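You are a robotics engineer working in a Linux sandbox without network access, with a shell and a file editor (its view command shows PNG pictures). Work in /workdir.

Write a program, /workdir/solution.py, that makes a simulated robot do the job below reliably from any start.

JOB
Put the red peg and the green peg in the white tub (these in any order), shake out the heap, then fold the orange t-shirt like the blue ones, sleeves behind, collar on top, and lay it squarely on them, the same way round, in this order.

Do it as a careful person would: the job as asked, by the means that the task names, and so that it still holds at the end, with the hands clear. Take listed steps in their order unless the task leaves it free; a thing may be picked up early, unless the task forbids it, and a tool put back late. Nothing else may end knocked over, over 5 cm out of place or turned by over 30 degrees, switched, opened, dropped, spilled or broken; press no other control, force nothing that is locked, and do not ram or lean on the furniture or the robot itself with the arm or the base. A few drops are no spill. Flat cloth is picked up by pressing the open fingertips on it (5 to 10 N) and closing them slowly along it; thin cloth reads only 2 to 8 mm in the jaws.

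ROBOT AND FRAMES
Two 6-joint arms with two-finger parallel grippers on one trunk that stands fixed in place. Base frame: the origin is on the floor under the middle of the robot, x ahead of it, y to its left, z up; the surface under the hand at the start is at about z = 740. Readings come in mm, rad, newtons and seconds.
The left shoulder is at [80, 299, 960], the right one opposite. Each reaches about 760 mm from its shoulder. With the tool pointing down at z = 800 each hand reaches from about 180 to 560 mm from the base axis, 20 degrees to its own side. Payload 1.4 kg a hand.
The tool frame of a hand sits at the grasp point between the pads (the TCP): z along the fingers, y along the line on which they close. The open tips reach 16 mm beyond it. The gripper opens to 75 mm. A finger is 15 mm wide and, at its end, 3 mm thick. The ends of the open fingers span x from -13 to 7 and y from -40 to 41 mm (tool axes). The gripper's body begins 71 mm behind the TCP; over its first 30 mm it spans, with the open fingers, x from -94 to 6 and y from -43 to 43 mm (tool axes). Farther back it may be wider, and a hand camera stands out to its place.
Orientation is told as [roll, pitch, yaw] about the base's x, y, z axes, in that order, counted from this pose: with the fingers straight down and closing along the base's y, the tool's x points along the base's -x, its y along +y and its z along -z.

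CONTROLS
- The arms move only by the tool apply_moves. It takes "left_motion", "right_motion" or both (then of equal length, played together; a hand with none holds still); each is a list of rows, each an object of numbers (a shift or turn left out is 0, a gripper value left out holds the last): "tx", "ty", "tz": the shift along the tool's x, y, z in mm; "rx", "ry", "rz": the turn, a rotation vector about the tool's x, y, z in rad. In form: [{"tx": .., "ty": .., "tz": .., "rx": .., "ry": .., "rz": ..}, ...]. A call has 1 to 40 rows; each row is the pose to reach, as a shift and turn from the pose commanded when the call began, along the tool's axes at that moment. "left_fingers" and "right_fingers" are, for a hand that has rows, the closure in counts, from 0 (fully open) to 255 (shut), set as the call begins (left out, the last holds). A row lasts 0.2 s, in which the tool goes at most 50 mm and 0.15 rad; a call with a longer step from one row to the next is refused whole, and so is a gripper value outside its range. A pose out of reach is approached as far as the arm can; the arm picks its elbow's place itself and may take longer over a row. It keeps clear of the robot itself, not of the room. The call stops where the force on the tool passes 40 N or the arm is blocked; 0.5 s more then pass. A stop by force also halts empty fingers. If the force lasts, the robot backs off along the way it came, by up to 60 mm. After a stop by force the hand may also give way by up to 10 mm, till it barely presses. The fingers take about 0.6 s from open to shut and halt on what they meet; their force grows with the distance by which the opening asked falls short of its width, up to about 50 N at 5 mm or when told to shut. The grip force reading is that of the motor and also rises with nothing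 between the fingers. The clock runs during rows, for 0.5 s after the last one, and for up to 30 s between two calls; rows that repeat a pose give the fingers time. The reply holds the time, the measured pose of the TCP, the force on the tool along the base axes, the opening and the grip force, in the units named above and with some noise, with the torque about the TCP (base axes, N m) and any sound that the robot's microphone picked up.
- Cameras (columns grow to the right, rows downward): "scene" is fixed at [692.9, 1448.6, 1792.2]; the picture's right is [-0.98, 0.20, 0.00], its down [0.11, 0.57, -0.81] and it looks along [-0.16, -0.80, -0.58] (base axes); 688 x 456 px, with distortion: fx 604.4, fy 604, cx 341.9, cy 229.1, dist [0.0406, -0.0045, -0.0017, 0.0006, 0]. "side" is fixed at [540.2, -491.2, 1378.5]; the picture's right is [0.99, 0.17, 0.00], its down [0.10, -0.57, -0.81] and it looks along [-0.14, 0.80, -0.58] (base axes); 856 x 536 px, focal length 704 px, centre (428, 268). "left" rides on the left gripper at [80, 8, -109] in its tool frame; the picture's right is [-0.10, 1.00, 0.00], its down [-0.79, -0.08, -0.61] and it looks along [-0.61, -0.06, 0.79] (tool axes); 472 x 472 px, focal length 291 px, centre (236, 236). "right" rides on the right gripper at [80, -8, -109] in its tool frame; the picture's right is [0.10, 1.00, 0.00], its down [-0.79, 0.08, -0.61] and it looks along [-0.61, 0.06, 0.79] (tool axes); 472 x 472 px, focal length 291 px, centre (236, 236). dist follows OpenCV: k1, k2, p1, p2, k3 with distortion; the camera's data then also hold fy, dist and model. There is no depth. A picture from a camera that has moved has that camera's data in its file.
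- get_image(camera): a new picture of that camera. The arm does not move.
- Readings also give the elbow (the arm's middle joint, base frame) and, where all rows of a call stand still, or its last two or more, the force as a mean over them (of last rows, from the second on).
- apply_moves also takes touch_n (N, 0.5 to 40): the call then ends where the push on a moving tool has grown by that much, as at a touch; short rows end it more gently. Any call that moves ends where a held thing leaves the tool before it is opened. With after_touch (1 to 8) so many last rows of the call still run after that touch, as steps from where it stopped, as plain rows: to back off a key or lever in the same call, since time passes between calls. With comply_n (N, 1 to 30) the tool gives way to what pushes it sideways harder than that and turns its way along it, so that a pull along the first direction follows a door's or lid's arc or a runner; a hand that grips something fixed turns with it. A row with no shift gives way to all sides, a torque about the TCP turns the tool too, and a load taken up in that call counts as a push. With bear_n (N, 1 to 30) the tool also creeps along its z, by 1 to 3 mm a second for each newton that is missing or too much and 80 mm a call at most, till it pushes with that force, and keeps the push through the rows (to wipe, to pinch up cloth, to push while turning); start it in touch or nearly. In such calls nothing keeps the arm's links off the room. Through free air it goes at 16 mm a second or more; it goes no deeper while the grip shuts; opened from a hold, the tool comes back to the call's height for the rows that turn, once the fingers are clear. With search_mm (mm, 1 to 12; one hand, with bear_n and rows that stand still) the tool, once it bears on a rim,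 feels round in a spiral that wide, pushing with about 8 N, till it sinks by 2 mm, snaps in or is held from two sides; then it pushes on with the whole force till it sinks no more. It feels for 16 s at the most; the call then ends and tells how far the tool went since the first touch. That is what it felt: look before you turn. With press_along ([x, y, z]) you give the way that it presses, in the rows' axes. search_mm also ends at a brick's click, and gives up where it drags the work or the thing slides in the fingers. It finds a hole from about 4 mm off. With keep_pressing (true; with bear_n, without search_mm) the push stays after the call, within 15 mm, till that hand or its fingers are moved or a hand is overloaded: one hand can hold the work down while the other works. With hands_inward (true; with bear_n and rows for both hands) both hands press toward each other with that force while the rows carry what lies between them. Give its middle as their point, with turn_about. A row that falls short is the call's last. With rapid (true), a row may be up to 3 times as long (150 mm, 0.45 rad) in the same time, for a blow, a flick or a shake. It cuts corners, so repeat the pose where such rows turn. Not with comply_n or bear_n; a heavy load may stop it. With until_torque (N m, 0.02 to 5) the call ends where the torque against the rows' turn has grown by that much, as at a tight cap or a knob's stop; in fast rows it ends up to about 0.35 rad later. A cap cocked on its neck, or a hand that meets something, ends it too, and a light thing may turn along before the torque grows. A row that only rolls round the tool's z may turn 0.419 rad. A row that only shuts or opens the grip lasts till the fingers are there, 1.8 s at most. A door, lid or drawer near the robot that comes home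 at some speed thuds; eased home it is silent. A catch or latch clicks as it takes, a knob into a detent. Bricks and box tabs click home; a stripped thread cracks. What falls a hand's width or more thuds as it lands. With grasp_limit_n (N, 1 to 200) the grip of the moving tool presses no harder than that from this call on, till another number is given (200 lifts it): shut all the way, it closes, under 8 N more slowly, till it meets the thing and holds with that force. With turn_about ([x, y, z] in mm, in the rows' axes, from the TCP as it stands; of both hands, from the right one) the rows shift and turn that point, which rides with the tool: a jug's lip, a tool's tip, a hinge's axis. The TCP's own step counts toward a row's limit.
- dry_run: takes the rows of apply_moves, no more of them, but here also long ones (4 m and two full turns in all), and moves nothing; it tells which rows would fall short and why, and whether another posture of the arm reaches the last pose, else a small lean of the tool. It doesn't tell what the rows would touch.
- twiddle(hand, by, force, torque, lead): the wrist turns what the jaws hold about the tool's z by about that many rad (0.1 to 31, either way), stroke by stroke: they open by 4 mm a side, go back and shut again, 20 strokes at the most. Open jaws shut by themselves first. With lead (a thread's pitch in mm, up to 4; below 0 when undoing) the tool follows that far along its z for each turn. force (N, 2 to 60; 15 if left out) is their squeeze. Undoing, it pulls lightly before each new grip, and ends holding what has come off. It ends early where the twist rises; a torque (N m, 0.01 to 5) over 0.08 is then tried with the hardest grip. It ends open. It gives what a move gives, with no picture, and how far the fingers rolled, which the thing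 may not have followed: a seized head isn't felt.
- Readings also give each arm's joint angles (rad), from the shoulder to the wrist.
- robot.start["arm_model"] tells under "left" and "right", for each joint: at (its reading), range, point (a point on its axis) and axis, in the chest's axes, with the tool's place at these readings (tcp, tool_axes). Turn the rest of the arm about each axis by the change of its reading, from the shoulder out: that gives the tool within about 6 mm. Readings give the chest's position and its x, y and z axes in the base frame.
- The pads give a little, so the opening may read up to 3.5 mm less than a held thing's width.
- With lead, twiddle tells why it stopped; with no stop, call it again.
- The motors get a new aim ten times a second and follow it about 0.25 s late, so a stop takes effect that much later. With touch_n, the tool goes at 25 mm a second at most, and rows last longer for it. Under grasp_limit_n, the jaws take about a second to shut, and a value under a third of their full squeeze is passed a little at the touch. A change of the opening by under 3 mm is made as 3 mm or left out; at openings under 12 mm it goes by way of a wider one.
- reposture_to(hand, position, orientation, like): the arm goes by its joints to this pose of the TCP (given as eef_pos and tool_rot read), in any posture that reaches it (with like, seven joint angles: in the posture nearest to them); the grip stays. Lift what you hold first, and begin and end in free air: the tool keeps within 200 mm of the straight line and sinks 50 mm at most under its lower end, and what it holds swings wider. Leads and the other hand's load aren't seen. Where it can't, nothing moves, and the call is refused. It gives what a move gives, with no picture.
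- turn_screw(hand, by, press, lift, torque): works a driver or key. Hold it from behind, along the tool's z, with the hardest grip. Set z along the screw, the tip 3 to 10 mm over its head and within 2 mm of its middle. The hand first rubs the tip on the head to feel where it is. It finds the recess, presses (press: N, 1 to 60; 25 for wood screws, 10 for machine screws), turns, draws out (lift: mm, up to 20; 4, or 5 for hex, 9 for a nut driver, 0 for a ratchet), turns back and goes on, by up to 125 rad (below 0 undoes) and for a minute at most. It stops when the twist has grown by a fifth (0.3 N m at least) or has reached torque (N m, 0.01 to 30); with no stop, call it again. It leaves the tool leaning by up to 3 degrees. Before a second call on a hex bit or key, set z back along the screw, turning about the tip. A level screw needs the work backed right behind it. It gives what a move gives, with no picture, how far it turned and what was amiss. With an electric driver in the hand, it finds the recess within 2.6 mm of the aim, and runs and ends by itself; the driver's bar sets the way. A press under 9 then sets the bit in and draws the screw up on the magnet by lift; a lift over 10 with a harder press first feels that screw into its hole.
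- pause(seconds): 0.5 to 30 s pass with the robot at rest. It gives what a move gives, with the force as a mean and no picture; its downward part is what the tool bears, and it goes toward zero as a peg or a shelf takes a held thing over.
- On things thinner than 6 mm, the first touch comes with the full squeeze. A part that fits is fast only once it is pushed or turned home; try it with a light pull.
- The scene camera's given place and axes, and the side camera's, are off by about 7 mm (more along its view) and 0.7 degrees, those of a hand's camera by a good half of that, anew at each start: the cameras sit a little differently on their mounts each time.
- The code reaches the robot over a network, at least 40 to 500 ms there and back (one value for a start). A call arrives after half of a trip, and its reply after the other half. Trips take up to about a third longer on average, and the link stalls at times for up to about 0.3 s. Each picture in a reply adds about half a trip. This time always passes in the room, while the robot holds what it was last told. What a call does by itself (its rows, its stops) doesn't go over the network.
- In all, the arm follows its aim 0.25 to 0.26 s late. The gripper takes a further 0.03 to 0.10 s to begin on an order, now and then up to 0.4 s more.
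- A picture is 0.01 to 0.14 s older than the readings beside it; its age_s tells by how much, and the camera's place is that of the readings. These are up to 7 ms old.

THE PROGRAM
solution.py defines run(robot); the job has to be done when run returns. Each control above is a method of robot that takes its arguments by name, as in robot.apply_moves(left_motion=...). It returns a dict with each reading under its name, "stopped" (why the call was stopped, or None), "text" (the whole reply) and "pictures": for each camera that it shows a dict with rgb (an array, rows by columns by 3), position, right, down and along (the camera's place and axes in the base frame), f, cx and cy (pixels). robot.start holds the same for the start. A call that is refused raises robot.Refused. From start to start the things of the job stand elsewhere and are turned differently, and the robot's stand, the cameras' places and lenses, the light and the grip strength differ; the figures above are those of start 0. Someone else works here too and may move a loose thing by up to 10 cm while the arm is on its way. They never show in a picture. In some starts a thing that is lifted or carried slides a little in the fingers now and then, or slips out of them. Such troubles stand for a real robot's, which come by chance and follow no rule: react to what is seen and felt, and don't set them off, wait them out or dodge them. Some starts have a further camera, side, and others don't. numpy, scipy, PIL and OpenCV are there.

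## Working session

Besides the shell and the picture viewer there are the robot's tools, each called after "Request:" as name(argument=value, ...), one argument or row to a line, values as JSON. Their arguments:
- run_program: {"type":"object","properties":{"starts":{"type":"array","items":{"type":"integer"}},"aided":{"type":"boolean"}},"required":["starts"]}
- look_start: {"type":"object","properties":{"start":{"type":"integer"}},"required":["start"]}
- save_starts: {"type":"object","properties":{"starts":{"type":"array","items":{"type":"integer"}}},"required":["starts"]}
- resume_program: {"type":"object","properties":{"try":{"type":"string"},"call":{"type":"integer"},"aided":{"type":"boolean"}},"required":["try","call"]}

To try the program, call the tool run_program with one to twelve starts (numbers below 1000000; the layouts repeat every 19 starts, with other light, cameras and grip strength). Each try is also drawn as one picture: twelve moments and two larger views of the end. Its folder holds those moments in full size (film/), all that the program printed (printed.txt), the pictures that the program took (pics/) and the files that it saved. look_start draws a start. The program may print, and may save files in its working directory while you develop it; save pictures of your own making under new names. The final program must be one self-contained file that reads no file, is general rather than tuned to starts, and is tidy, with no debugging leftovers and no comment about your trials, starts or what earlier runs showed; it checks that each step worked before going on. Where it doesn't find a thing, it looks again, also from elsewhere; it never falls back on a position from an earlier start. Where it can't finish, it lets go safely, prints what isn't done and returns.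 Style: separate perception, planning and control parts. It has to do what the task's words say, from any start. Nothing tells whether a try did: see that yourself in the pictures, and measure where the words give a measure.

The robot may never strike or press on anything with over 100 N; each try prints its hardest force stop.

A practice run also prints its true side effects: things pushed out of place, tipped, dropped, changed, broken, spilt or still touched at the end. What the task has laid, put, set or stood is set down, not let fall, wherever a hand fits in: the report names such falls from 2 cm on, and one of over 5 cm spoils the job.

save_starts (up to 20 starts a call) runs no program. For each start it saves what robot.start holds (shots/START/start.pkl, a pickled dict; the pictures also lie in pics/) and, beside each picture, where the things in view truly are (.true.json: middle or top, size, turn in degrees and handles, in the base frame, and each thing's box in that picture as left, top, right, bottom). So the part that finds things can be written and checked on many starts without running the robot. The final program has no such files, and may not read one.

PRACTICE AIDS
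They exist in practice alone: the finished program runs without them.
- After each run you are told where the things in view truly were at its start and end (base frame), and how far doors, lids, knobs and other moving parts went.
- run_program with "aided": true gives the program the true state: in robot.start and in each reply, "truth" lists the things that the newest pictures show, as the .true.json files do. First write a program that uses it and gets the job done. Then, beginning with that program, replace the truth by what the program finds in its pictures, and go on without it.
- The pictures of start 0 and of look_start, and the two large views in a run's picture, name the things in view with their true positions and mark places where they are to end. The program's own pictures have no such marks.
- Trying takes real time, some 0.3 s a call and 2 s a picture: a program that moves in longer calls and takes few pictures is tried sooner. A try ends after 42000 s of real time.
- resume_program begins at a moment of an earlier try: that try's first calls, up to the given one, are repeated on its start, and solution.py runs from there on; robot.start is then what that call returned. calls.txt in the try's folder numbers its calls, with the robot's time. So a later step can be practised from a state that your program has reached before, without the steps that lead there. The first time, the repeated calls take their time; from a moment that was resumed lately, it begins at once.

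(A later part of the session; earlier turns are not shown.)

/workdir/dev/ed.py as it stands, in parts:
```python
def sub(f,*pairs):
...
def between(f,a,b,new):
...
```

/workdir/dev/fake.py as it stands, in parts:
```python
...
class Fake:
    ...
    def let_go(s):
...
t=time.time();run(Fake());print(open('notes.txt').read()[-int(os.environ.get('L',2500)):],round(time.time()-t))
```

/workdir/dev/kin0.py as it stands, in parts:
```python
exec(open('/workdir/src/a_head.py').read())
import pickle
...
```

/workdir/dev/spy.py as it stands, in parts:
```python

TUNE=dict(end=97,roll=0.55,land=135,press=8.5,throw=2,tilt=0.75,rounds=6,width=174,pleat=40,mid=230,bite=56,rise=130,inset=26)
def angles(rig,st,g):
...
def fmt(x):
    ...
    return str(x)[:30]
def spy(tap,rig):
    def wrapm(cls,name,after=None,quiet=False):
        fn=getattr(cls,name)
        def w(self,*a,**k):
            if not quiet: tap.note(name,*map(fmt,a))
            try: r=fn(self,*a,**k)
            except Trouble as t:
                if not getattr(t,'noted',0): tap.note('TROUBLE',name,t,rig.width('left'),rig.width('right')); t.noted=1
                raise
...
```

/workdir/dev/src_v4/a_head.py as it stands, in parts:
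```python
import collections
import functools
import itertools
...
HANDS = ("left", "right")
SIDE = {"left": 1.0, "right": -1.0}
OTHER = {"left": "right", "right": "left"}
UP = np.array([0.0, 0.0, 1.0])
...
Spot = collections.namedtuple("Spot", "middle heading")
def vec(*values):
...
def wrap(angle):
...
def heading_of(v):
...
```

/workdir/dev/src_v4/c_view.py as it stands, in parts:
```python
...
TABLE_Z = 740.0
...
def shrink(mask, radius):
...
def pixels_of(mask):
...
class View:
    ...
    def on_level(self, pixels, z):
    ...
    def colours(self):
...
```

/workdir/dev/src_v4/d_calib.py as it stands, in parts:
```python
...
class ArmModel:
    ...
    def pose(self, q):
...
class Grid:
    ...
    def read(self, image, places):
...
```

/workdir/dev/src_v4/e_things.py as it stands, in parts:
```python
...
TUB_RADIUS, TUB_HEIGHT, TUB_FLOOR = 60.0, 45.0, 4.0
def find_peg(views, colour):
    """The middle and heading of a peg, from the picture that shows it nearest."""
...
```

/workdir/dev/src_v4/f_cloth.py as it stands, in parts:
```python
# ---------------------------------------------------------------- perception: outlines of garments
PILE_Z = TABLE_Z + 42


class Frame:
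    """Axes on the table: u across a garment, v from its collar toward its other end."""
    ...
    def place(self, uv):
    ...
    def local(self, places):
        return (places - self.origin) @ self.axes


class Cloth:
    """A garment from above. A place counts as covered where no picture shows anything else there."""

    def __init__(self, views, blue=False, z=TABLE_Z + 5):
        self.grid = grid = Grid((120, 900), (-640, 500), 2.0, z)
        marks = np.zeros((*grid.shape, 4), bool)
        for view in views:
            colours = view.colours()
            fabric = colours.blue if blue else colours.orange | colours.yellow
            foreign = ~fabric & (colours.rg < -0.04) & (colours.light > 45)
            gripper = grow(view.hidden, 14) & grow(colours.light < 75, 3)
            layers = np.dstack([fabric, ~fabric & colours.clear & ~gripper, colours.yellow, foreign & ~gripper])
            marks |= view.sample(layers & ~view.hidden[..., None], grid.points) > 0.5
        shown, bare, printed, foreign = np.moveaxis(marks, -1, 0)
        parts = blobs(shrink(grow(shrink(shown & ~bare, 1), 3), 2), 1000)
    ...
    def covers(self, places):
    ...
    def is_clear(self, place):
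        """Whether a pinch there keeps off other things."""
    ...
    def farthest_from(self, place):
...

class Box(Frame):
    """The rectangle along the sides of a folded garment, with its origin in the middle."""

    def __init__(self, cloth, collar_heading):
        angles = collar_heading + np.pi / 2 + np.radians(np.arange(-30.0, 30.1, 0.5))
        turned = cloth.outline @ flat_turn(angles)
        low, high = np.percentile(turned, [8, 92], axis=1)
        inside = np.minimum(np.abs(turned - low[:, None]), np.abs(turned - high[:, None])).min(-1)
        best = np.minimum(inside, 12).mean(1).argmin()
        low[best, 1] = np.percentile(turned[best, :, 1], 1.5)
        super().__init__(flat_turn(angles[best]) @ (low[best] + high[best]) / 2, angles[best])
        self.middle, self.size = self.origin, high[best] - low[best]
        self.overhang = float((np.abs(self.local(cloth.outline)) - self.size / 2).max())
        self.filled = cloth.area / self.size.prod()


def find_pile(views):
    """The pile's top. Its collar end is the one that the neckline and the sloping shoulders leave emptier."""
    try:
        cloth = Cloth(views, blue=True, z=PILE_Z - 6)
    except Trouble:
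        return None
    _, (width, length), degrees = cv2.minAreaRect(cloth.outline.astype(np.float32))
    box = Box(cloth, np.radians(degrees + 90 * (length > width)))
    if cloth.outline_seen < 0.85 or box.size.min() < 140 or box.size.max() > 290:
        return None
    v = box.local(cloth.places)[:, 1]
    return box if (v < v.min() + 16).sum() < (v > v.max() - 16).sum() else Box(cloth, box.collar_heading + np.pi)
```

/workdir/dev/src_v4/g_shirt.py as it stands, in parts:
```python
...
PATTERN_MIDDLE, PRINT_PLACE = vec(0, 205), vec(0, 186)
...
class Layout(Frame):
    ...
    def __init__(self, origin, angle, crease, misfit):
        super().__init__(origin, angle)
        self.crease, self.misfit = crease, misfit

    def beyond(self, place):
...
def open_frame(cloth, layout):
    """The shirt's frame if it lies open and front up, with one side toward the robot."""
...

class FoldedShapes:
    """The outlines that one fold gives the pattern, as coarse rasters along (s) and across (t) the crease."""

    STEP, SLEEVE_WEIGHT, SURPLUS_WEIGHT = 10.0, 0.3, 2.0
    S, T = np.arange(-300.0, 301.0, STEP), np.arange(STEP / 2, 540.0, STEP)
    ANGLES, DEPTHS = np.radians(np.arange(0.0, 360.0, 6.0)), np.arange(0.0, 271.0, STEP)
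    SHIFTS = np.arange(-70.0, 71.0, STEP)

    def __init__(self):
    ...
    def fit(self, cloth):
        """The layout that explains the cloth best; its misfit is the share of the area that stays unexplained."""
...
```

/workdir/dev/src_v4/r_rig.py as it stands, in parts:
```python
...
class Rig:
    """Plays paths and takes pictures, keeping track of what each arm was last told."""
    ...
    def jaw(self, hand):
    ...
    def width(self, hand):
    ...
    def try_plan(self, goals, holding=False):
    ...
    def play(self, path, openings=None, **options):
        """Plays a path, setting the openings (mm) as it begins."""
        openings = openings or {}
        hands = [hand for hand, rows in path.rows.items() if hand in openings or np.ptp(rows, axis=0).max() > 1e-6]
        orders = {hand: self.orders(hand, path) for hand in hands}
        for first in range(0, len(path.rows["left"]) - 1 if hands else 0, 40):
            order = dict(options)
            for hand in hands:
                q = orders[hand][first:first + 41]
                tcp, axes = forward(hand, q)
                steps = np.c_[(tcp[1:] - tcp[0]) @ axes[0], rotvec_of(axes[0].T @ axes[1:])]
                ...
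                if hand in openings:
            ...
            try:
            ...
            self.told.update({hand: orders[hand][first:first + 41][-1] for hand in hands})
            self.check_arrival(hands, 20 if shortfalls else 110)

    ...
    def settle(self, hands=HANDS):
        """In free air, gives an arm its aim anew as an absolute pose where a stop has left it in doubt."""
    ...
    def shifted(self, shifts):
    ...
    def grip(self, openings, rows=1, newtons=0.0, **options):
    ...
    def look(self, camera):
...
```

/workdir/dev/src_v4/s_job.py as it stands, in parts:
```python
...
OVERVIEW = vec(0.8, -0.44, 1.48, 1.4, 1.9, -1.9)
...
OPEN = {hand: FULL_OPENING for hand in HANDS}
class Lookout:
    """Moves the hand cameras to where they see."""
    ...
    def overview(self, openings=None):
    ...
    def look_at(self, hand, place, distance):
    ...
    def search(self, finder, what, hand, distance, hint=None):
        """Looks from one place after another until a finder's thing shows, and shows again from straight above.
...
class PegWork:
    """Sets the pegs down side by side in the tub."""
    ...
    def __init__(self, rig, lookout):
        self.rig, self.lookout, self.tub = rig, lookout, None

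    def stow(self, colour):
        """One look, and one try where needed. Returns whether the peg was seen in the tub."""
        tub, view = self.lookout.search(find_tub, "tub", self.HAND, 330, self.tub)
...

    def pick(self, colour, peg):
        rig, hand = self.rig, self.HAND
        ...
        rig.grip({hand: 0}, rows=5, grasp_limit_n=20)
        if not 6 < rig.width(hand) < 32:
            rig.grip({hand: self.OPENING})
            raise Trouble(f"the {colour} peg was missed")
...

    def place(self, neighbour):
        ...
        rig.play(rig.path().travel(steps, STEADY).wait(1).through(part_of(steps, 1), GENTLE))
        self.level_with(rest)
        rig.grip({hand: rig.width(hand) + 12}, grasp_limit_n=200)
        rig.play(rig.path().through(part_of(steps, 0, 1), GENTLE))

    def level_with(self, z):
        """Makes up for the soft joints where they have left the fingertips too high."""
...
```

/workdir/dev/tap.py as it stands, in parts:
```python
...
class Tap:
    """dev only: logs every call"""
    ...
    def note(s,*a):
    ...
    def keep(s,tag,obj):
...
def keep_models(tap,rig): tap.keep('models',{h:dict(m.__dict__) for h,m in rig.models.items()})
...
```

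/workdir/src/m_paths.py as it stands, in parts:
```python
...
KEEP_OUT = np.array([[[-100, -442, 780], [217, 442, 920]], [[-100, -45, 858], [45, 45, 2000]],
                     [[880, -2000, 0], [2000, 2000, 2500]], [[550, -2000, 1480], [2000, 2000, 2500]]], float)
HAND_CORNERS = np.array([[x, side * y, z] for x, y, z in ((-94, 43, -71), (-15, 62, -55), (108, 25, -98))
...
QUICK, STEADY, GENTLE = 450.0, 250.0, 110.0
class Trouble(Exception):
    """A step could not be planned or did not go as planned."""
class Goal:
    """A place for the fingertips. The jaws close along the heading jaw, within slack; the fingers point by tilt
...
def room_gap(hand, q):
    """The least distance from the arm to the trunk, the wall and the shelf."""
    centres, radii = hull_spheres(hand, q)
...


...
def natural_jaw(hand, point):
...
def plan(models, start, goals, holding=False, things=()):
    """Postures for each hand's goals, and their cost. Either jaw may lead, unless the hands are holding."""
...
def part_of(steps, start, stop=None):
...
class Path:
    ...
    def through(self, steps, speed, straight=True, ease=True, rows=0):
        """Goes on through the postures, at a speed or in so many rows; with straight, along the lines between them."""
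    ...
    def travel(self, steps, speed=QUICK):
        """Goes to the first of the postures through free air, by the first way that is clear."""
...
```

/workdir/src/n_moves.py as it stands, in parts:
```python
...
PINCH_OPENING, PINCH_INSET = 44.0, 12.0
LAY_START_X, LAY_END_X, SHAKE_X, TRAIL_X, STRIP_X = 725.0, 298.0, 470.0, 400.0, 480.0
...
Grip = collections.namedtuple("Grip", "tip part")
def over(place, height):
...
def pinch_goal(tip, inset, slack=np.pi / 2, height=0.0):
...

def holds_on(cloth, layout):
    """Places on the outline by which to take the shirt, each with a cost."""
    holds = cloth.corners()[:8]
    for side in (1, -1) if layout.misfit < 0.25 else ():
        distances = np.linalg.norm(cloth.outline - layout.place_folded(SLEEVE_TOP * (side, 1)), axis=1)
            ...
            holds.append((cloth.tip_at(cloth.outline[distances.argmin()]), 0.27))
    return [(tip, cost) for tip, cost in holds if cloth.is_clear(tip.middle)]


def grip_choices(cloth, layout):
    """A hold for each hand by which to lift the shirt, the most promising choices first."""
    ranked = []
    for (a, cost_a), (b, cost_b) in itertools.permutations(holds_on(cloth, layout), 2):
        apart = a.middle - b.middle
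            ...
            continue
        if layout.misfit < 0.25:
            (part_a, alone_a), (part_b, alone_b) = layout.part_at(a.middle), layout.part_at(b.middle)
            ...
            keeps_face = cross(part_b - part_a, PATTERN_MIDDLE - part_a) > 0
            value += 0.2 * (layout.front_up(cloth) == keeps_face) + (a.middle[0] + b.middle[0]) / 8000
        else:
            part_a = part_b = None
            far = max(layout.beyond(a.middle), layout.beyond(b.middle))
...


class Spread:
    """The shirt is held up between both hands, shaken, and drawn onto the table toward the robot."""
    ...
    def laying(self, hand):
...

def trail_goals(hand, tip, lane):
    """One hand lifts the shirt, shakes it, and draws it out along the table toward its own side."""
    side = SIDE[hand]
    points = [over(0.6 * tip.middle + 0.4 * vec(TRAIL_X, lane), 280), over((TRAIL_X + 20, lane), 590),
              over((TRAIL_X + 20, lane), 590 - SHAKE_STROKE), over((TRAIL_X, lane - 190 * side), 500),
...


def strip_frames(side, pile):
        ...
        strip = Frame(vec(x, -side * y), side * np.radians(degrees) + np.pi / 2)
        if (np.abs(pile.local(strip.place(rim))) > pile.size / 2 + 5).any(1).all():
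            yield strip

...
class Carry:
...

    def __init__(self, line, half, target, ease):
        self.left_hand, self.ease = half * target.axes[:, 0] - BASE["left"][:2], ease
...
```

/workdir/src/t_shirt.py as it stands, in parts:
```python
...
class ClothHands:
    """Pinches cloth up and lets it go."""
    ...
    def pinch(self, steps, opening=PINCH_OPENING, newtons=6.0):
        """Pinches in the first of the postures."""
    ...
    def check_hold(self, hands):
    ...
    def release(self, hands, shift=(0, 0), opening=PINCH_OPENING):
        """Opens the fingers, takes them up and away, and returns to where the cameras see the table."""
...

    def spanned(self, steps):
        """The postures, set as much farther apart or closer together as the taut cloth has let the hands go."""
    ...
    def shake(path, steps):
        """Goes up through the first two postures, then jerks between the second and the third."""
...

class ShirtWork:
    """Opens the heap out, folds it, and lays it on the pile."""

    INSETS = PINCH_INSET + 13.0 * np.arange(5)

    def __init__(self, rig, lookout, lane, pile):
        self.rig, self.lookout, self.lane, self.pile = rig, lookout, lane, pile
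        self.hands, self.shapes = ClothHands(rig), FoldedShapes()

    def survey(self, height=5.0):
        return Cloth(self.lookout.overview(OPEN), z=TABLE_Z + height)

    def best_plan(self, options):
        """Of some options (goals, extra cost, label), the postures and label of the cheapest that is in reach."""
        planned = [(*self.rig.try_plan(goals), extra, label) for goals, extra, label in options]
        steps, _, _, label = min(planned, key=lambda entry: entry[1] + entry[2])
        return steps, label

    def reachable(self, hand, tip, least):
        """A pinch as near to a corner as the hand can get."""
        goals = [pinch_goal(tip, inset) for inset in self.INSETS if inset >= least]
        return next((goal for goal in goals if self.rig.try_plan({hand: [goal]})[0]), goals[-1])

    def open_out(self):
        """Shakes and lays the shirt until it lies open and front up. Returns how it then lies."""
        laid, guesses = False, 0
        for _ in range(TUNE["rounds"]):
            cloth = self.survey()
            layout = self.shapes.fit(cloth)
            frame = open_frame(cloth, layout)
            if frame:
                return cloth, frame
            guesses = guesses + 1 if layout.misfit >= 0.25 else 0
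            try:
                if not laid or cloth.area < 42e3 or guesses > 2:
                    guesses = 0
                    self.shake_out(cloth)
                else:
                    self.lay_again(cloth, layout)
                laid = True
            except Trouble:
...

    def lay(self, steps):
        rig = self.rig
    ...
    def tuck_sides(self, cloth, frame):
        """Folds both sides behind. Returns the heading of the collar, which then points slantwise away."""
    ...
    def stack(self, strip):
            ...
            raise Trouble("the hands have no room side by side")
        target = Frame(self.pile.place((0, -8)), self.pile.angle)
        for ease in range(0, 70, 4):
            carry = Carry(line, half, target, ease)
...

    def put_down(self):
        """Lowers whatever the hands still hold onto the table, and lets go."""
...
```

```bash
cd /workdir && cat > /tmp/p1.py <<'EOF'
exec(open('/workdir/dev/ed.py').read())
sub('src/m_paths.py','''[[880, -2000, 0], [2000, 2000, 2500]], [[550, -2000, 1480], [2000, 2000, 2500]]], float)''','''[[880, -2000, 0], [2000, 2000, 2500]], [[-2000, -2000, 0], [2000, -668, 2500]],
                     [[550, -2000, 1480], [2000, 2000, 2500]]], float)''','the trunk, the wall and','the trunk, the walls and')
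sub('src/r_rig.py','20 if shortfalls','45 if shortfalls')
sub('src/f_cloth.py','''        return (places - self.origin) @ self.axes
''','''        return (places - self.origin) @ self.axes


class Patch(Frame):
    """A rectangle, with its origin in the middle."""

    def __init__(self, middle, angle, size):
        super().__init__(middle, angle)
        self.middle, self.size = middle, size

    def corners(self):
        return self.place(self.size / 2 * np.array(list(itertools.product((-1, 1), repeat=2))))

    def outside(self, places):
        """How far places lie beyond its sides; negative inside."""
        return (np.abs(self.local(places)) - self.size / 2).max(-1)
''','''class Box(Frame):
    """The rectangle along the sides of a folded garment, with its origin in the middle."""''','''class Box(Patch):
    """The rectangle along the sides of a folded garment."""''',
'''(low[best] + high[best]) / 2, angles[best])
        self.middle, self.size = self.origin, high[best] - low[best]
        self.overhang = float((np.abs(self.local(cloth.outline)) - self.size / 2).max())
''','''(low[best] + high[best]) / 2, angles[best], high[best] - low[best])
        self.overhang = self.outside(cloth.outline).max()
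''','''    return box if (v < v.min() + 16).sum() < (v > v.max() - 16).sum() else Box(cloth, box.collar_heading + np.pi)
''','''    if (v < v.min() + 16).sum() > (v > v.max() - 16).sum():
        box = Box(cloth, box.collar_heading + np.pi)
    return Patch(box.place((0, -COLLAR_RISE / 2)), box.angle, box.size + (ROUNDED_SIDES, COLLAR_RISE - 4))
''','PILE_Z = TABLE_Z + 42\n','PILE_Z = TABLE_Z + 42\nCOLLAR_RISE, ROUNDED_SIDES = 22.0, 14.0\n')
sub('src/g_shirt.py','class FoldedShapes:','''def neat_strip(cloth, collar_heading):
    """The shirt's box if it lies straight and front up, with both sides tucked behind."""
    box = Box(cloth, collar_heading)
    if cloth.print_place is None:
        return None
    off = box.local(cloth.print_place) + (0, box.size[1] / 2) - PRINT_PLACE
    checks = (150 < box.size[0] < 200, 400 < box.size[1] < 455, box.filled > 0.88, box.overhang < 22,
              np.all(np.abs(off) < 28))
    return box if all(checks) else None


def packet_flaws(cloth, pile):
    """The ways in which the folded shirt differs from the pile's, each as a share of what is still neat."""
    box, uv = Box(cloth, pile.collar_heading), pile.local(cloth.outline)
    low, high = np.percentile(uv, [1, 99], axis=0)
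    off_middle = np.inf if cloth.print_place is None else np.abs((box.local(cloth.print_place) - (0, 70)) / (30, 45)).max()
    return {"edges": np.abs(np.r_[-low, high] - np.tile(pile.size / 2, 2)).max() / 25,
            "size": np.abs(high - low - pile.size).max() / 25,
            "outline": box.overhang / 15,
            "corners": (1 - cloth.area / np.prod(high - low)) / 0.22,
            "front": off_middle}


class FoldedShapes:''')
sub('src/n_moves.py','if (np.abs(pile.local(strip.place(rim))) > pile.size / 2 + 5).any(1).all():','if pile.outside(strip.place(rim)).min() > 5:',
'def holds_on(cloth, layout):','def holds_on(cloth, layout, pile):','if cloth.is_clear(tip.middle)]','if cloth.is_clear(tip.middle) and pile.outside(tip.middle) > 25]',
'def grip_choices(cloth, layout):','def grip_choices(cloth, layout, pile):','holds_on(cloth, layout), 2','holds_on(cloth, layout, pile), 2',
'''(a.middle[0] + b.middle[0]) / 8000
''','''(a.middle[0] + b.middle[0]) / 8000
            value -= 0.4 * (max(layout.beyond(a.middle), layout.beyond(b.middle)) < 80)
''','def grip_choices','''def first_holds(cloth, pile):
    """Pinches by which one hand can lift the shirt: on the pile if it lies there, or else at its corners."""
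    if cloth.covers([pile.middle])[0]:
        places = pile.place([(-50, -55), (50, -55), (-50, 60), (50, 60), (0, 0)])
        return [pinch_goal(Spot(place, pile.angle), 0, height=PILE_Z - TABLE_Z + 4) for place in places[cloth.covers(places)]]
    tips = [tip for tip, _ in cloth.corners()] + [cloth.farthest_from(place) for place in (vec(900, 0), pile.middle)]
    tips.sort(key=lambda tip: not cloth.is_clear(tip.middle))
    return [pinch_goal(tip, PINCH_INSET, 1.0) for tip in tips if pile.outside(tip.middle) > 40]


def grip_choices''','def trail_goals(hand, tip, lane)','def trail_goals(hand, place, lane)','over(0.6 * tip.middle + 0.4 * vec(TRAIL_X, lane), 280)','over(0.6 * place + 0.4 * vec(TRAIL_X, lane), 280)')
between('src/t_shirt.py','class ShirtWork:','    def lay(self, steps)','''class ShirtWork:
    """Opens the heap out, folds it, and lays it on the pile. Each step is chosen by how the shirt is seen to lie."""

    INSETS = PINCH_INSET + 13.0 * np.arange(5)

    def __init__(self, rig, lookout):
        self.rig, self.lookout = rig, lookout
        self.hands, self.shapes = ClothHands(rig), FoldedShapes()
        self.pile, self.lane = None, 0.0
        self.strip_heading, self.guesses_left, self.misses = None, 0, 0

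    def locate_pile(self):
        """Finds the pile, and the lane beside it in which the shirt is spread."""
        self.pile, _ = self.lookout.search(find_pile, "blue pile", "right", 500, self.pile and self.pile.middle)
        self.rig.things["pile"] = (self.pile.middle, 155)
        self.lane = np.clip(self.pile.corners()[:, 1].max() + 255, -40, 50)

    def survey(self):
        """The shirt as it lies, seen from further places where the usual ones do not show all of it."""
        views, cloth = self.lookout.overview(OPEN), None
        further = [("right", self.pile.middle), ("left", vec(480, 330)), ("right", vec(600, -150)), ("right", vec(330, -380))]
        while True:
            with contextlib.suppress(Trouble):
                cloth = Cloth(views, z=TABLE_Z + (5 if self.strip_heading is None else 11))
            if cloth and (cloth.outline_seen > 0.9 or not further):
                return cloth
            if not further:
                raise Trouble("the orange t-shirt was not found")
            views.append(self.lookout.look_at(*further.pop(0), 450))

    def fold(self):
        """Works on the shirt until it lies on the pile. Returns its flaws there."""
        self.strip_heading, self.guesses_left = None, 0
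        for _ in range(TUNE["rounds"]):
            try:
                stacked = self.advance(self.survey())
                self.misses = 0
                if stacked:
                    return self.inspect()
            except Trouble:
                self.put_down()
                self.misses += 1
                if self.misses > 5:
                    raise
        raise Trouble("the t-shirt did not come to lie flat")

    def advance(self, cloth):
        """Does the next step. Returns whether that was the last one."""
        heading, self.strip_heading = self.strip_heading, None
        strip = heading is not None and self.misses < 3 and neat_strip(cloth, heading)
        if strip:
            self.strip_heading = heading
            self.stack(strip)
            return True
        layout = self.shapes.fit(cloth)
        frame = self.misses < 2 and open_frame(cloth, layout)
        if frame:
            self.strip_heading = self.tuck_sides(cloth, frame)
            with contextlib.suppress(Trouble):
                self.locate_pile()
        elif self.guesses_left and cloth.area > 42e3 and self.lay_again(cloth, layout):
            self.guesses_left = 3 if layout.misfit < 0.25 else self.guesses_left - 1
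        else:
            self.shake_out(cloth)
            self.guesses_left = 3
        return False

    def in_turn(self, choices):
        """The choices, beginning with a later one after each miss."""
        first = self.misses % max(len(choices), 1)
        return choices[first:] + choices[:first]

    def reachable(self, hand, tip, least):
        """A pinch as near to a corner as the hand can get."""
        goals = [pinch_goal(tip, inset) for inset in self.INSETS if inset >= least]
        return next((goal for goal in goals if self.rig.try_plan({hand: [goal]})[0]), goals[-1])

    def shake_out(self, cloth):
        """One hand lifts the shirt by a corner and shakes it; the other then takes what hung lowest."""
        rig = self.rig
        for goal in self.in_turn(first_holds(cloth, self.pile)):
            steps, _ = min((rig.try_plan({hand: [goal]}) for hand in HANDS), key=lambda planned: planned[1])
            if steps:
                break
        else:
            raise Trouble("the t-shirt is out of reach")
        self.hands.pinch(steps)
        (holder,) = steps
        steps = rig.plan({holder: trail_goals(holder, goal.point[:2], self.lane)})
        path = self.hands.shake(rig.path(), steps)
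        rig.play(path.through(part_of(steps, 3, 4), 330).through(part_of(steps, 4), 330))
        self.hands.check_hold([holder])
        taker, held = OTHER[holder], rig.tip(holder)[:2]
        tip = Cloth([rig.look(taker)]).farthest_from(held + (0, 150 * SIDE[holder]))
        if self.pile.outside(tip.middle) < 25:
            raise Trouble("the t-shirt's end lies against the pile")
        self.hands.pinch(rig.plan({taker: [pinch_goal(tip, PINCH_INSET - 4)]}))
        grips = {hand: Grip(Spot(rig.tip(hand)[:2], rig.jaw(hand)), None) for hand in HANDS}
        spread = Spread(grips, self.lane)
        self.lay(rig.plan({hand: spread.lifting(hand) + spread.laying(hand) for hand in HANDS}, holding=True))

    def lay_again(self, cloth, layout):
        """Takes the shirt by better holds and lays it anew. Returns whether any were in reach."""
        for grips, inset in itertools.product(self.in_turn(grip_choices(cloth, layout, self.pile)[:6]), self.INSETS[:4]):
            spread = Spread(grips, self.lane)
            steps, _ = self.rig.try_plan({hand: [self.reachable(hand, grips[hand].tip, inset)]
                                          + spread.lifting(hand) + spread.laying(hand) for hand in HANDS})
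            if steps:
                self.hands.pinch(steps)
                self.lay(part_of(steps, 1))
                return True
        return False

''')
sub('src/t_shirt.py','        target = Frame(self.pile.place((0, -8)), self.pile.angle)\n','','half, target, ease','half, self.pile, ease',
'''        elif self.guesses_left and cloth.area > 42e3 and self.lay_again(cloth, layout):
            self.guesses_left = 3 if layout.misfit < 0.25 else self.guesses_left - 1
''','''        elif self.guesses_left > (not layout.is_known) and cloth.area > 42e3 and self.lay_again(cloth, layout):
            self.guesses_left = 3 if layout.is_known else self.guesses_left - 1
''')
sub('src/g_shirt.py','self.crease, self.misfit = crease, misfit','self.crease, self.misfit, self.is_known = crease, misfit, misfit < 0.25')
sub('src/n_moves.py','if layout.misfit < 0.25 else','if layout.is_known else','if layout.misfit < 0.25:','if layout.is_known:')
between('src/t_shirt.py','    def put_down',None,'''    def inspect(self):
        view = self.lookout.look_at("right", self.pile.middle, 480)
        flaws = packet_flaws(Cloth([view], z=PILE_Z + 13), self.pile)
        blue = view.on_level(pixels_of(shrink(view.colours().blue & ~view.hidden, 3)), PILE_Z)[:, :2]
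        beside = self.pile.outside(blue)
        return {**flaws, "place": ((beside > 25) & (beside < 120)).sum() / 600}

    def put_down(self):
        """After a mishap, one hand takes what it still holds to the middle of the table, and both let go."""
        rig = self.rig
        lifting = [hand for hand in HANDS if self.hands.holds(hand) and rig.tip(hand)[2] > TABLE_Z + 55]
        with contextlib.suppress(Trouble):
            rig.settle()
            for hand in lifting[-1:]:
                self.hands.let_go([OTHER[hand]])
                points = [over((TRAIL_X + 30, self.lane + y * SIDE[hand]), z) for y, z in ((0, 420), (-120, 330), (120, 50))]
                goals = [Goal(point, natural_jaw(hand, point), 1.0, sway=0.5) for point in points]
                steps = rig.plan({hand: goals})
                path = rig.path().through(rig.shifted({hand: max(TABLE_Z + 300 - rig.tip(hand)[2], 0) * UP}), STEADY)
                rig.play(path.travel(steps, STEADY).through(part_of(steps, 1), STEADY))
        self.hands.let_go(HANDS)
''')
sub('src/t_shirt.py','    def spanned(','''    def let_go(self, hands):
        """Releases wherever the hands have come to stand, going on from there after each stop."""
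        rig = self.rig
        for some in (hands, *([hand] for hand in hands), hands):
            busy = [hand for hand in some if self.holds(hand) or np.abs(rig.aim[hand] - OVERVIEW).max() > 0.05]
            with contextlib.suppress(Trouble):
                if busy:
                    rig.grip(dict.fromkeys(busy, PINCH_OPENING))
                    self.release(busy)

    def spanned(''')
sub('src/a_head.py','import functools','import contextlib\nimport functools')
sub('src/s_job.py','''    def stow(self, colour):
        """One look''','''    def stow(self, colours):
        """Goes on until all the pegs are seen in the tub."""
        trouble = Trouble("a peg does not stay in the tub")
        for _ in range(10):
            try:
                if self.advance(colours):
                    return
            except Trouble as mishap:
                trouble = mishap
                self.recover()
        raise trouble

    def advance(self, colours):
        """One look''')
between('src/s_job.py','        """One look','    def pick(','''        """Looks into the tub and fetches a peg that is missing there. Returns whether none was."""
        tub, view = self.lookout.search(find_tub, "tub", self.HAND, 330, self.tub)
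        self.tub = tub.middle
        self.rig.things["tub"] = (self.tub, TUB_RADIUS + 20)
        seen = {colour: find_peg([view], colour) for colour in colours}
        inside = {colour: peg for colour, peg in seen.items() if peg and np.linalg.norm(peg.middle - self.tub) < TUB_RADIUS - 8}
        missing = [colour for colour in colours if colour not in inside]
        if missing and not self.carrying:
            colour = missing[0]
            finder = functools.partial(find_peg, colour=colour)
            self.pick(colour, seen[colour] or self.lookout.search(finder, f"{colour} peg", self.HAND, 330)[0])
        if missing:
            self.place(next(iter(inside.values()), None))
        return not missing

    def holds(self):
        return 6 < self.rig.width(self.HAND) < 32

    def recover(self):
        """Takes the hand up; it keeps a peg that it still carries."""
        rig, hand = self.rig, self.HAND
        self.carrying = self.carrying and self.holds()
        with contextlib.suppress(Trouble):
            rise = rig.shifted({hand: max(self.HOVER_Z - rig.tip(hand)[2], 5) * UP})
            rig.play(rig.path().through(rise, GENTLE))
            rig.settle()
            if not self.carrying:
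                rig.grip({hand: self.OPENING}, grasp_limit_n=200)

''')
sub('src/s_job.py','self.rig, self.lookout, self.tub = rig, lookout, None','self.rig, self.lookout = rig, lookout\n        self.tub, self.carrying = None, False',
'''        if not 6 < rig.width(hand) < 32:
''','''        self.carrying = self.holds()
        if not self.carrying:
''','''        self.level_with(rest)
''','''        if not self.holds():
            raise Trouble("the peg has left the fingers")
        self.level_with(rest)
        self.carrying = False
''')
open('/workdir/src/u_run.py','w').write('''

# ---------------------------------------------------------------- control: the job
ALLOWED_FLAWS = (0.9, 0.95, 1.0, 1.0)


def fold_neatly(shirt):
    """Folds the shirt onto the pile, and does it over where it does not lie neatly there."""
    shirt.locate_pile()
    for allowed in ALLOWED_FLAWS:
        flaws = shirt.fold()
        if max(flaws.values()) <= allowed:
            return
    raise Trouble(f"it lies on the pile, but is off in its {max(flaws, key=flaws.get)}")


def run(robot):
    rig = Rig(robot)
    lookout = Lookout(rig)
    pegs, shirt = PegWork(rig, lookout), ShirtWork(rig, lookout)
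    steps = [("looking over the table", lookout.calibrate),
             ("putting the pegs in the tub", lambda: pegs.stow(("red", "green"))),
             ("folding the t-shirt onto the pile", lambda: fold_neatly(shirt))]
    for index, (_, step) in enumerate(steps):
        try:
            step()
        except Trouble as trouble:
            shirt.put_down()
            print(f"Not done: {'; '.join(name for name, _ in steps[index:])} ({trouble}).")
            return
    print("Done.")
''')
between('dev/spy.py','def spy(',None,'''def spy(tap):
    def wrapm(cls,name,after=None,quiet=False):
        fn=getattr(cls,name)
        def w(self,*a,**k):
            rig=self.rig
            if not quiet: tap.note(name,*map(fmt,a))
            try: r=fn(self,*a,**k)
            except Trouble as t:
                if not getattr(t,'noted',0): tap.note('TROUBLE',name,t,rig.width('left'),rig.width('right')); t.noted=1
                raise
            if after: after(self,r,*a)
            return r
        setattr(cls,name,w)
    def tagged(cls,name,tag):
        fn=getattr(cls,name)
        def w(self,*a,**k):
            tap.keep('tag',tag); return fn(self,*a,**k)
        setattr(cls,name,w)
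    def pinched(self,r,steps,*a):
        o=[];rig=self.rig
        for h,q in steps.items():
            p,ax=rig.models[h].pose(q[0]); o.append((h[0],p[:2].round().astype(int).tolist(),'jaw',round(np.degrees(heading_of(ax[:,1]))),'w',rig.width(h)))
            tap.keep('pinch',(h,p,ax[:,1],cnt[0]))
        tap.note('  pinched',*o)
    cnt=[0]; sv=ShirtWork.survey
    def survey(self,*a):
        cnt[0]+=1; tap.keep('tag','s%d'%cnt[0]); c=sv(self,*a); tap.keep('tag','x%d'%cnt[0])
        tap.note('S%d'%cnt[0],fmt(c)); return c
    ShirtWork.survey=survey
    for n in ('shake_out','lay_again','lay','tuck_sides','stack','put_down'): wrapm(ShirtWork,n)
    tagged(ShirtWork,'locate_pile','pile'); tagged(ShirtWork,'inspect','end')
    wrapm(ShirtWork,'locate_pile',lambda s,r:tap.note('Box(%s %s %d)'%(s.pile.middle.round(),s.pile.size.round(),np.degrees(wrap(s.pile.collar_heading)))),True)
    wrapm(ShirtWork,'inspect',lambda s,r:tap.note('END',*['%s%.2f'%(k[0],v) for k,v in r.items()]),True)
    wrapm(Lookout,'calibrate',lambda s,r:keep_models(tap,s.rig),True)
    def filmed(name):
        fn=getattr(ShirtWork,name)
        def w(self,*a,**k):
            rig=self.rig
            def play(*a,**k):
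                Rig.play(rig,*a,**k); rig.look('side' if 'side' in tap.start['pictures'] or tap.start['clock']>1 else 'scene')
            rig.play=play
            try: return fn(self,*a,**k)
            finally: del rig.play
        setattr(ShirtWork,name,w)
    filmed('stack')
    wrapm(ClothHands,'pinch',pinched,True); wrapm(PegWork,'advance',None,True); wrapm(ShirtWork,'survey',None,True)
''')
sub('dev/spy.py','end=97','end=98','mid=230','mid=234','land=135','land=134','rounds=6','rounds=11')
open('/workdir/dev/e5.py','w').write('''_run=run
ALLOWED_FLAWS=(1.0,)
def run(robot):
    tap=Tap(robot); spy(tap); tap.note(TUNE)
    try: _run(tap)
    except Exception:
        tap.note(traceback.format_exc()[-700:]); print('EXC')
''')
EOF
python3 /tmp/p1.py; dev/build.sh dev/spy.py dev/e5.py; cat dev/fake.py
```

```text
# kinematic fake robot with a crude shirt: flat pattern that is folded by reflection / re-laid
import sys,os,pickle,time
os.makedirs('/tmp/f_start%s'%sys.argv[1],exist_ok=True);os.chdir('/tmp/f_start%s'%sys.argv[1])
exec(open('/workdir/dev/c1.py').read())
ref=Run('005_start0');N=int(sys.argv[1]);rng=np.random.default_rng(N)
exec(compile(open('/workdir/solution.py').read(),'/workdir/solution.py','exec'))
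class Fake:
    class Refused(Exception): pass
    def __init__(s):
        s.start=pickle.load(open(f'/workdir/shots/0/start.pkl','rb')); s.r=dict(s.start); s.q={h:np.delete(s.r[h+'_joint angles'],2) for h in HANDS}; s.t=0
        s.g=Grid((100,920),(-700,520),2,745); s.uv=PATTERN_GRID.to_table(pixels_of(PATTERN_MASK)); s.P=(s.uv-PATTERN_MIDDLE)*0.4@flat_turn(rng.uniform(0,6.3)).T+(580,rng.uniform(-50,50)); s.sun=False; s.lays=0
        s.pile=Frame(vec(rng.uniform(455,505),rng.uniform(-430,-330)),np.radians(rng.uniform(-25,30)+90)); s.truth=None; s.held={}; s.top=0; s.gap=99
    def tip(s,h): return ArmModel(h).pose(s.q[h])[0]
    def let_go(s):
        now={h:s.tip(h)[:2] for h in s.held}
        if len(now)==2 and s.top>400:
            s.lays+=1; y=np.mean([p[1] for p in now.values()])
            if s.lays==1:
                s.P=Frame(vec(200,y),-np.pi/2).place(s.uv); s.P[:,0]=295+np.abs(s.P[:,0]-295); s.sun=N%2==0
            else:
                left=now['left'][0]<now['right'][0]; a=np.radians(175 if left else 5)+rng.normal()*0.04; s.sun=s.lays>2 or N%3==0
                s.P=(s.uv-PATTERN_MIDDLE)@flat_turn(a).T+(445+rng.normal()*6,y+(60 if left else -60))
        elif len(now)==2 and np.linalg.norm(now['left']-now['right'])>250:
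            m=np.mean(list(now.values()),0); left=s.P[s.uv[:,1]<50,1].mean()>s.P[:,1].mean(); s.P=(np.clip(s.uv-(0,222),(-85,-999),(85,999))*(-1 if left else 1)+(65,0))@flat_turn(heading_of(now['left']-now['right'])-np.pi/2).T+m
        elif now: s.P=s.pile.place(np.mgrid[-90:90:2,-110:110:2].reshape(2,-1).T)
        s.held={}; s.top=0
    def apply_moves(s,**kw):
        if any(kw.get(h+'_fingers',255)<255 for h in s.held): s.let_go()
        QQ={h:s.q[h][None] for h in HANDS}
        for h in HANDS:
            if h+'_motion' not in kw: continue
            if kw.get(h+'_fingers')==255: s.held[h]=s.tip(h)[:2]
            p,R=forward(h,s.q[h]); n=len(kw[h+'_motion']); Q=[s.q[h]]
            for row in kw[h+'_motion']:
                v=list(row.values()); q=inverse(h,p+R@v[:3],R@turn(v[3:])); assert joint_room(q)>-1e-6,q; Q.append(q)
            assert row_load(h,np.array(Q))<=(3.05 if kw.get('rapid') else 1.02),row_load(h,np.array(Q))
            if room_gap(h,np.array(Q)).min()<0: print('ROOM',round(s.t),room_gap(h,np.array(Q)).min())
            s.q[h]=q; s.r[h+'_joint angles']=np.insert(q,2,0); QQ[h]=np.array(Q)
            if h in s.held: s.top=max(s.top,s.tip(h)[2]-740)
            if h+'_fingers' in kw: s.r[h+'_width']=max(4,75-75*kw[h+'_fingers']/255)
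        if arm_gap(QQ['left'],QQ['right']).min()<0: print('ARMS',round(s.t),arm_gap(QQ['left'],QQ['right']).min())
        s.t+=n*.2+.8; s.r['clock']=s.t
        if len(sys.argv)>2: print('move',n,[k for k in kw if 'motion' not in k],[s.tip(h).round().astype(int).tolist() for h in HANDS])
        s.r['stopped']=None; return dict(s.r,pictures={})
    def reposture_to(s,**kw): return dict(s.r,pictures={})
    def get_image(s,camera):
        s.t+=.4;p=dict(s.start['pictures'][camera])
        if camera in HANDS:
            pos,ax=ArmModel(camera).camera_pose(s.q[camera]); p.update(position=pos,right=ax[0],down=ax[1],along=ax[2])
        v=View(camera,p);H,W=v.rgb.shape[:2];px=np.dstack(np.meshgrid(np.arange(W),np.arange(H)));im=np.zeros((H,W,3),np.uint8)+np.uint8((160,135,108))
        def paint(m,z,c):
            uv=s.g.to_pixels(v.on_level(px,z)).astype(np.float32); im[cv2.remap(m.astype(np.uint8),uv[...,0],uv[...,1],cv2.INTER_NEAREST)>0]=c
        def dots(P):
            m=np.zeros(s.g.shape,bool);k=s.g.to_pixels(P).round().astype(int);m[k[:,1],k[:,0]]=1;return shrink(grow(m,2),2)
        paint(s.g.fill(s.pile.place([(-88,106),(88,106),(88,-92),(54,-106),(0,-94),(-54,-106),(-88,-92)])),776,(70,120,190))
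        on=s.P[:,1].mean()<-280
        paint(dots(s.P),792 if on else 745,(200,100,62))
        if s.sun and not on: paint(dots(s.P[np.linalg.norm(s.uv-PRINT_PLACE,axis=1)<25]),745,(230,210,70))
        if on: paint(dots(s.P[np.linalg.norm(s.P-s.pile.place((0,65)),axis=1)<25]),792,(230,210,70))
        p['rgb']=im; return dict(stopped=None,text='',pictures={camera:p},truth=s.truth)
def cal(self):
    for h in HANDS: self.rig.models[h].hidden=ref.models[h].hidden
    self.first_views+=self.overview()
def stow(s,c): s.tub=vec(520,400); return True
Lookout.calibrate=cal; PegWork.stow=stow
t=time.time();run(Fake());print(open('notes.txt').read()[-int(os.environ.get('L',2500)):],round(time.time()-t))
```

```bash
cd /workdir && ls && ls src dev runs | head -150 && wc -l src/*.py
```

```text
__pycache__
dev
pics
runs
shots
solution.py
src
start0
view
dev:
ba.py
build.sh
c0.py
c1.py
e1.py
e10.py
e11.py
e12.py
e13.py
e2.py
e3.py
e4.py
e5.py
e6.py
e7.py
e8.py
e9.py
ed.py
fake.py
kin0.py
l.sh
last.sh
mont.py
res.py
rig0.py
rod.py
spy.py
src_two
src_v1
src_v2
src_v3
src_v4
sum.py
t1.py
t10.py
t11.py
t12.py
t13.py
t14.py
t15.py
t16.py
t17.py
t18.py
t19.py
t2.py
t20.py
t21.py
t22.py
t23.py
t24.py
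t25.py
t26.py
t27.py
t28.py
t29.py
t3.py
t30.py
t31.py
t32.py
t33.py
t34.py
t35.py
t36.py
t37.py
t38.py
t39.py
t4.py
t40.py
t41.py
t42.py
t43.py
t44.py
t45.py
t46.py
t47.py
t48.py
t49.py
t5.py
t50.py
t51.py
t6.py
t7.py
t8.py
t9.py
tap.py
v1.py
v2.py
v3.py
v4.py
v5.py
v6.py
v7.py
v8.py
v9.py

runs:
002_start7
003_start7
004_start0
004_start1
004_start10
004_start11
004_start12
004_start2
004_start3
004_start4
004_start5
004_start6
004_start8
004_start9
005_start0
005_start1
005_start2
005_start3
005_start4
005_start5
006_start6
006_start7
006_start8
007_start0
007_start1
007_start10
007_start11
007_start2
007_start3
007_start4
007_start5
007_start6
007_start7
007_start8
007_start9
008_start12
008_start13
008_start14
008_start15
008_start16
008_start17
008_start18
008_start19
008_start20
008_start21
008_start22
008_start23
009_start24
009_start25
009_start26
009_start27
009_start28
009_start29
   50 src/a_head.py
   91 src/b_kin.py
  104 src/c_view.py
  282 src/d_calib.py
   48 src/e_things.py
  132 src/f_cloth.py
  152 src/g_shirt.py
  242 src/m_paths.py
  188 src/n_moves.py
  158 src/r_rig.py
  160 src/s_job.py
  265 src/t_shirt.py
   31 src/u_run.py
 1903 total
```

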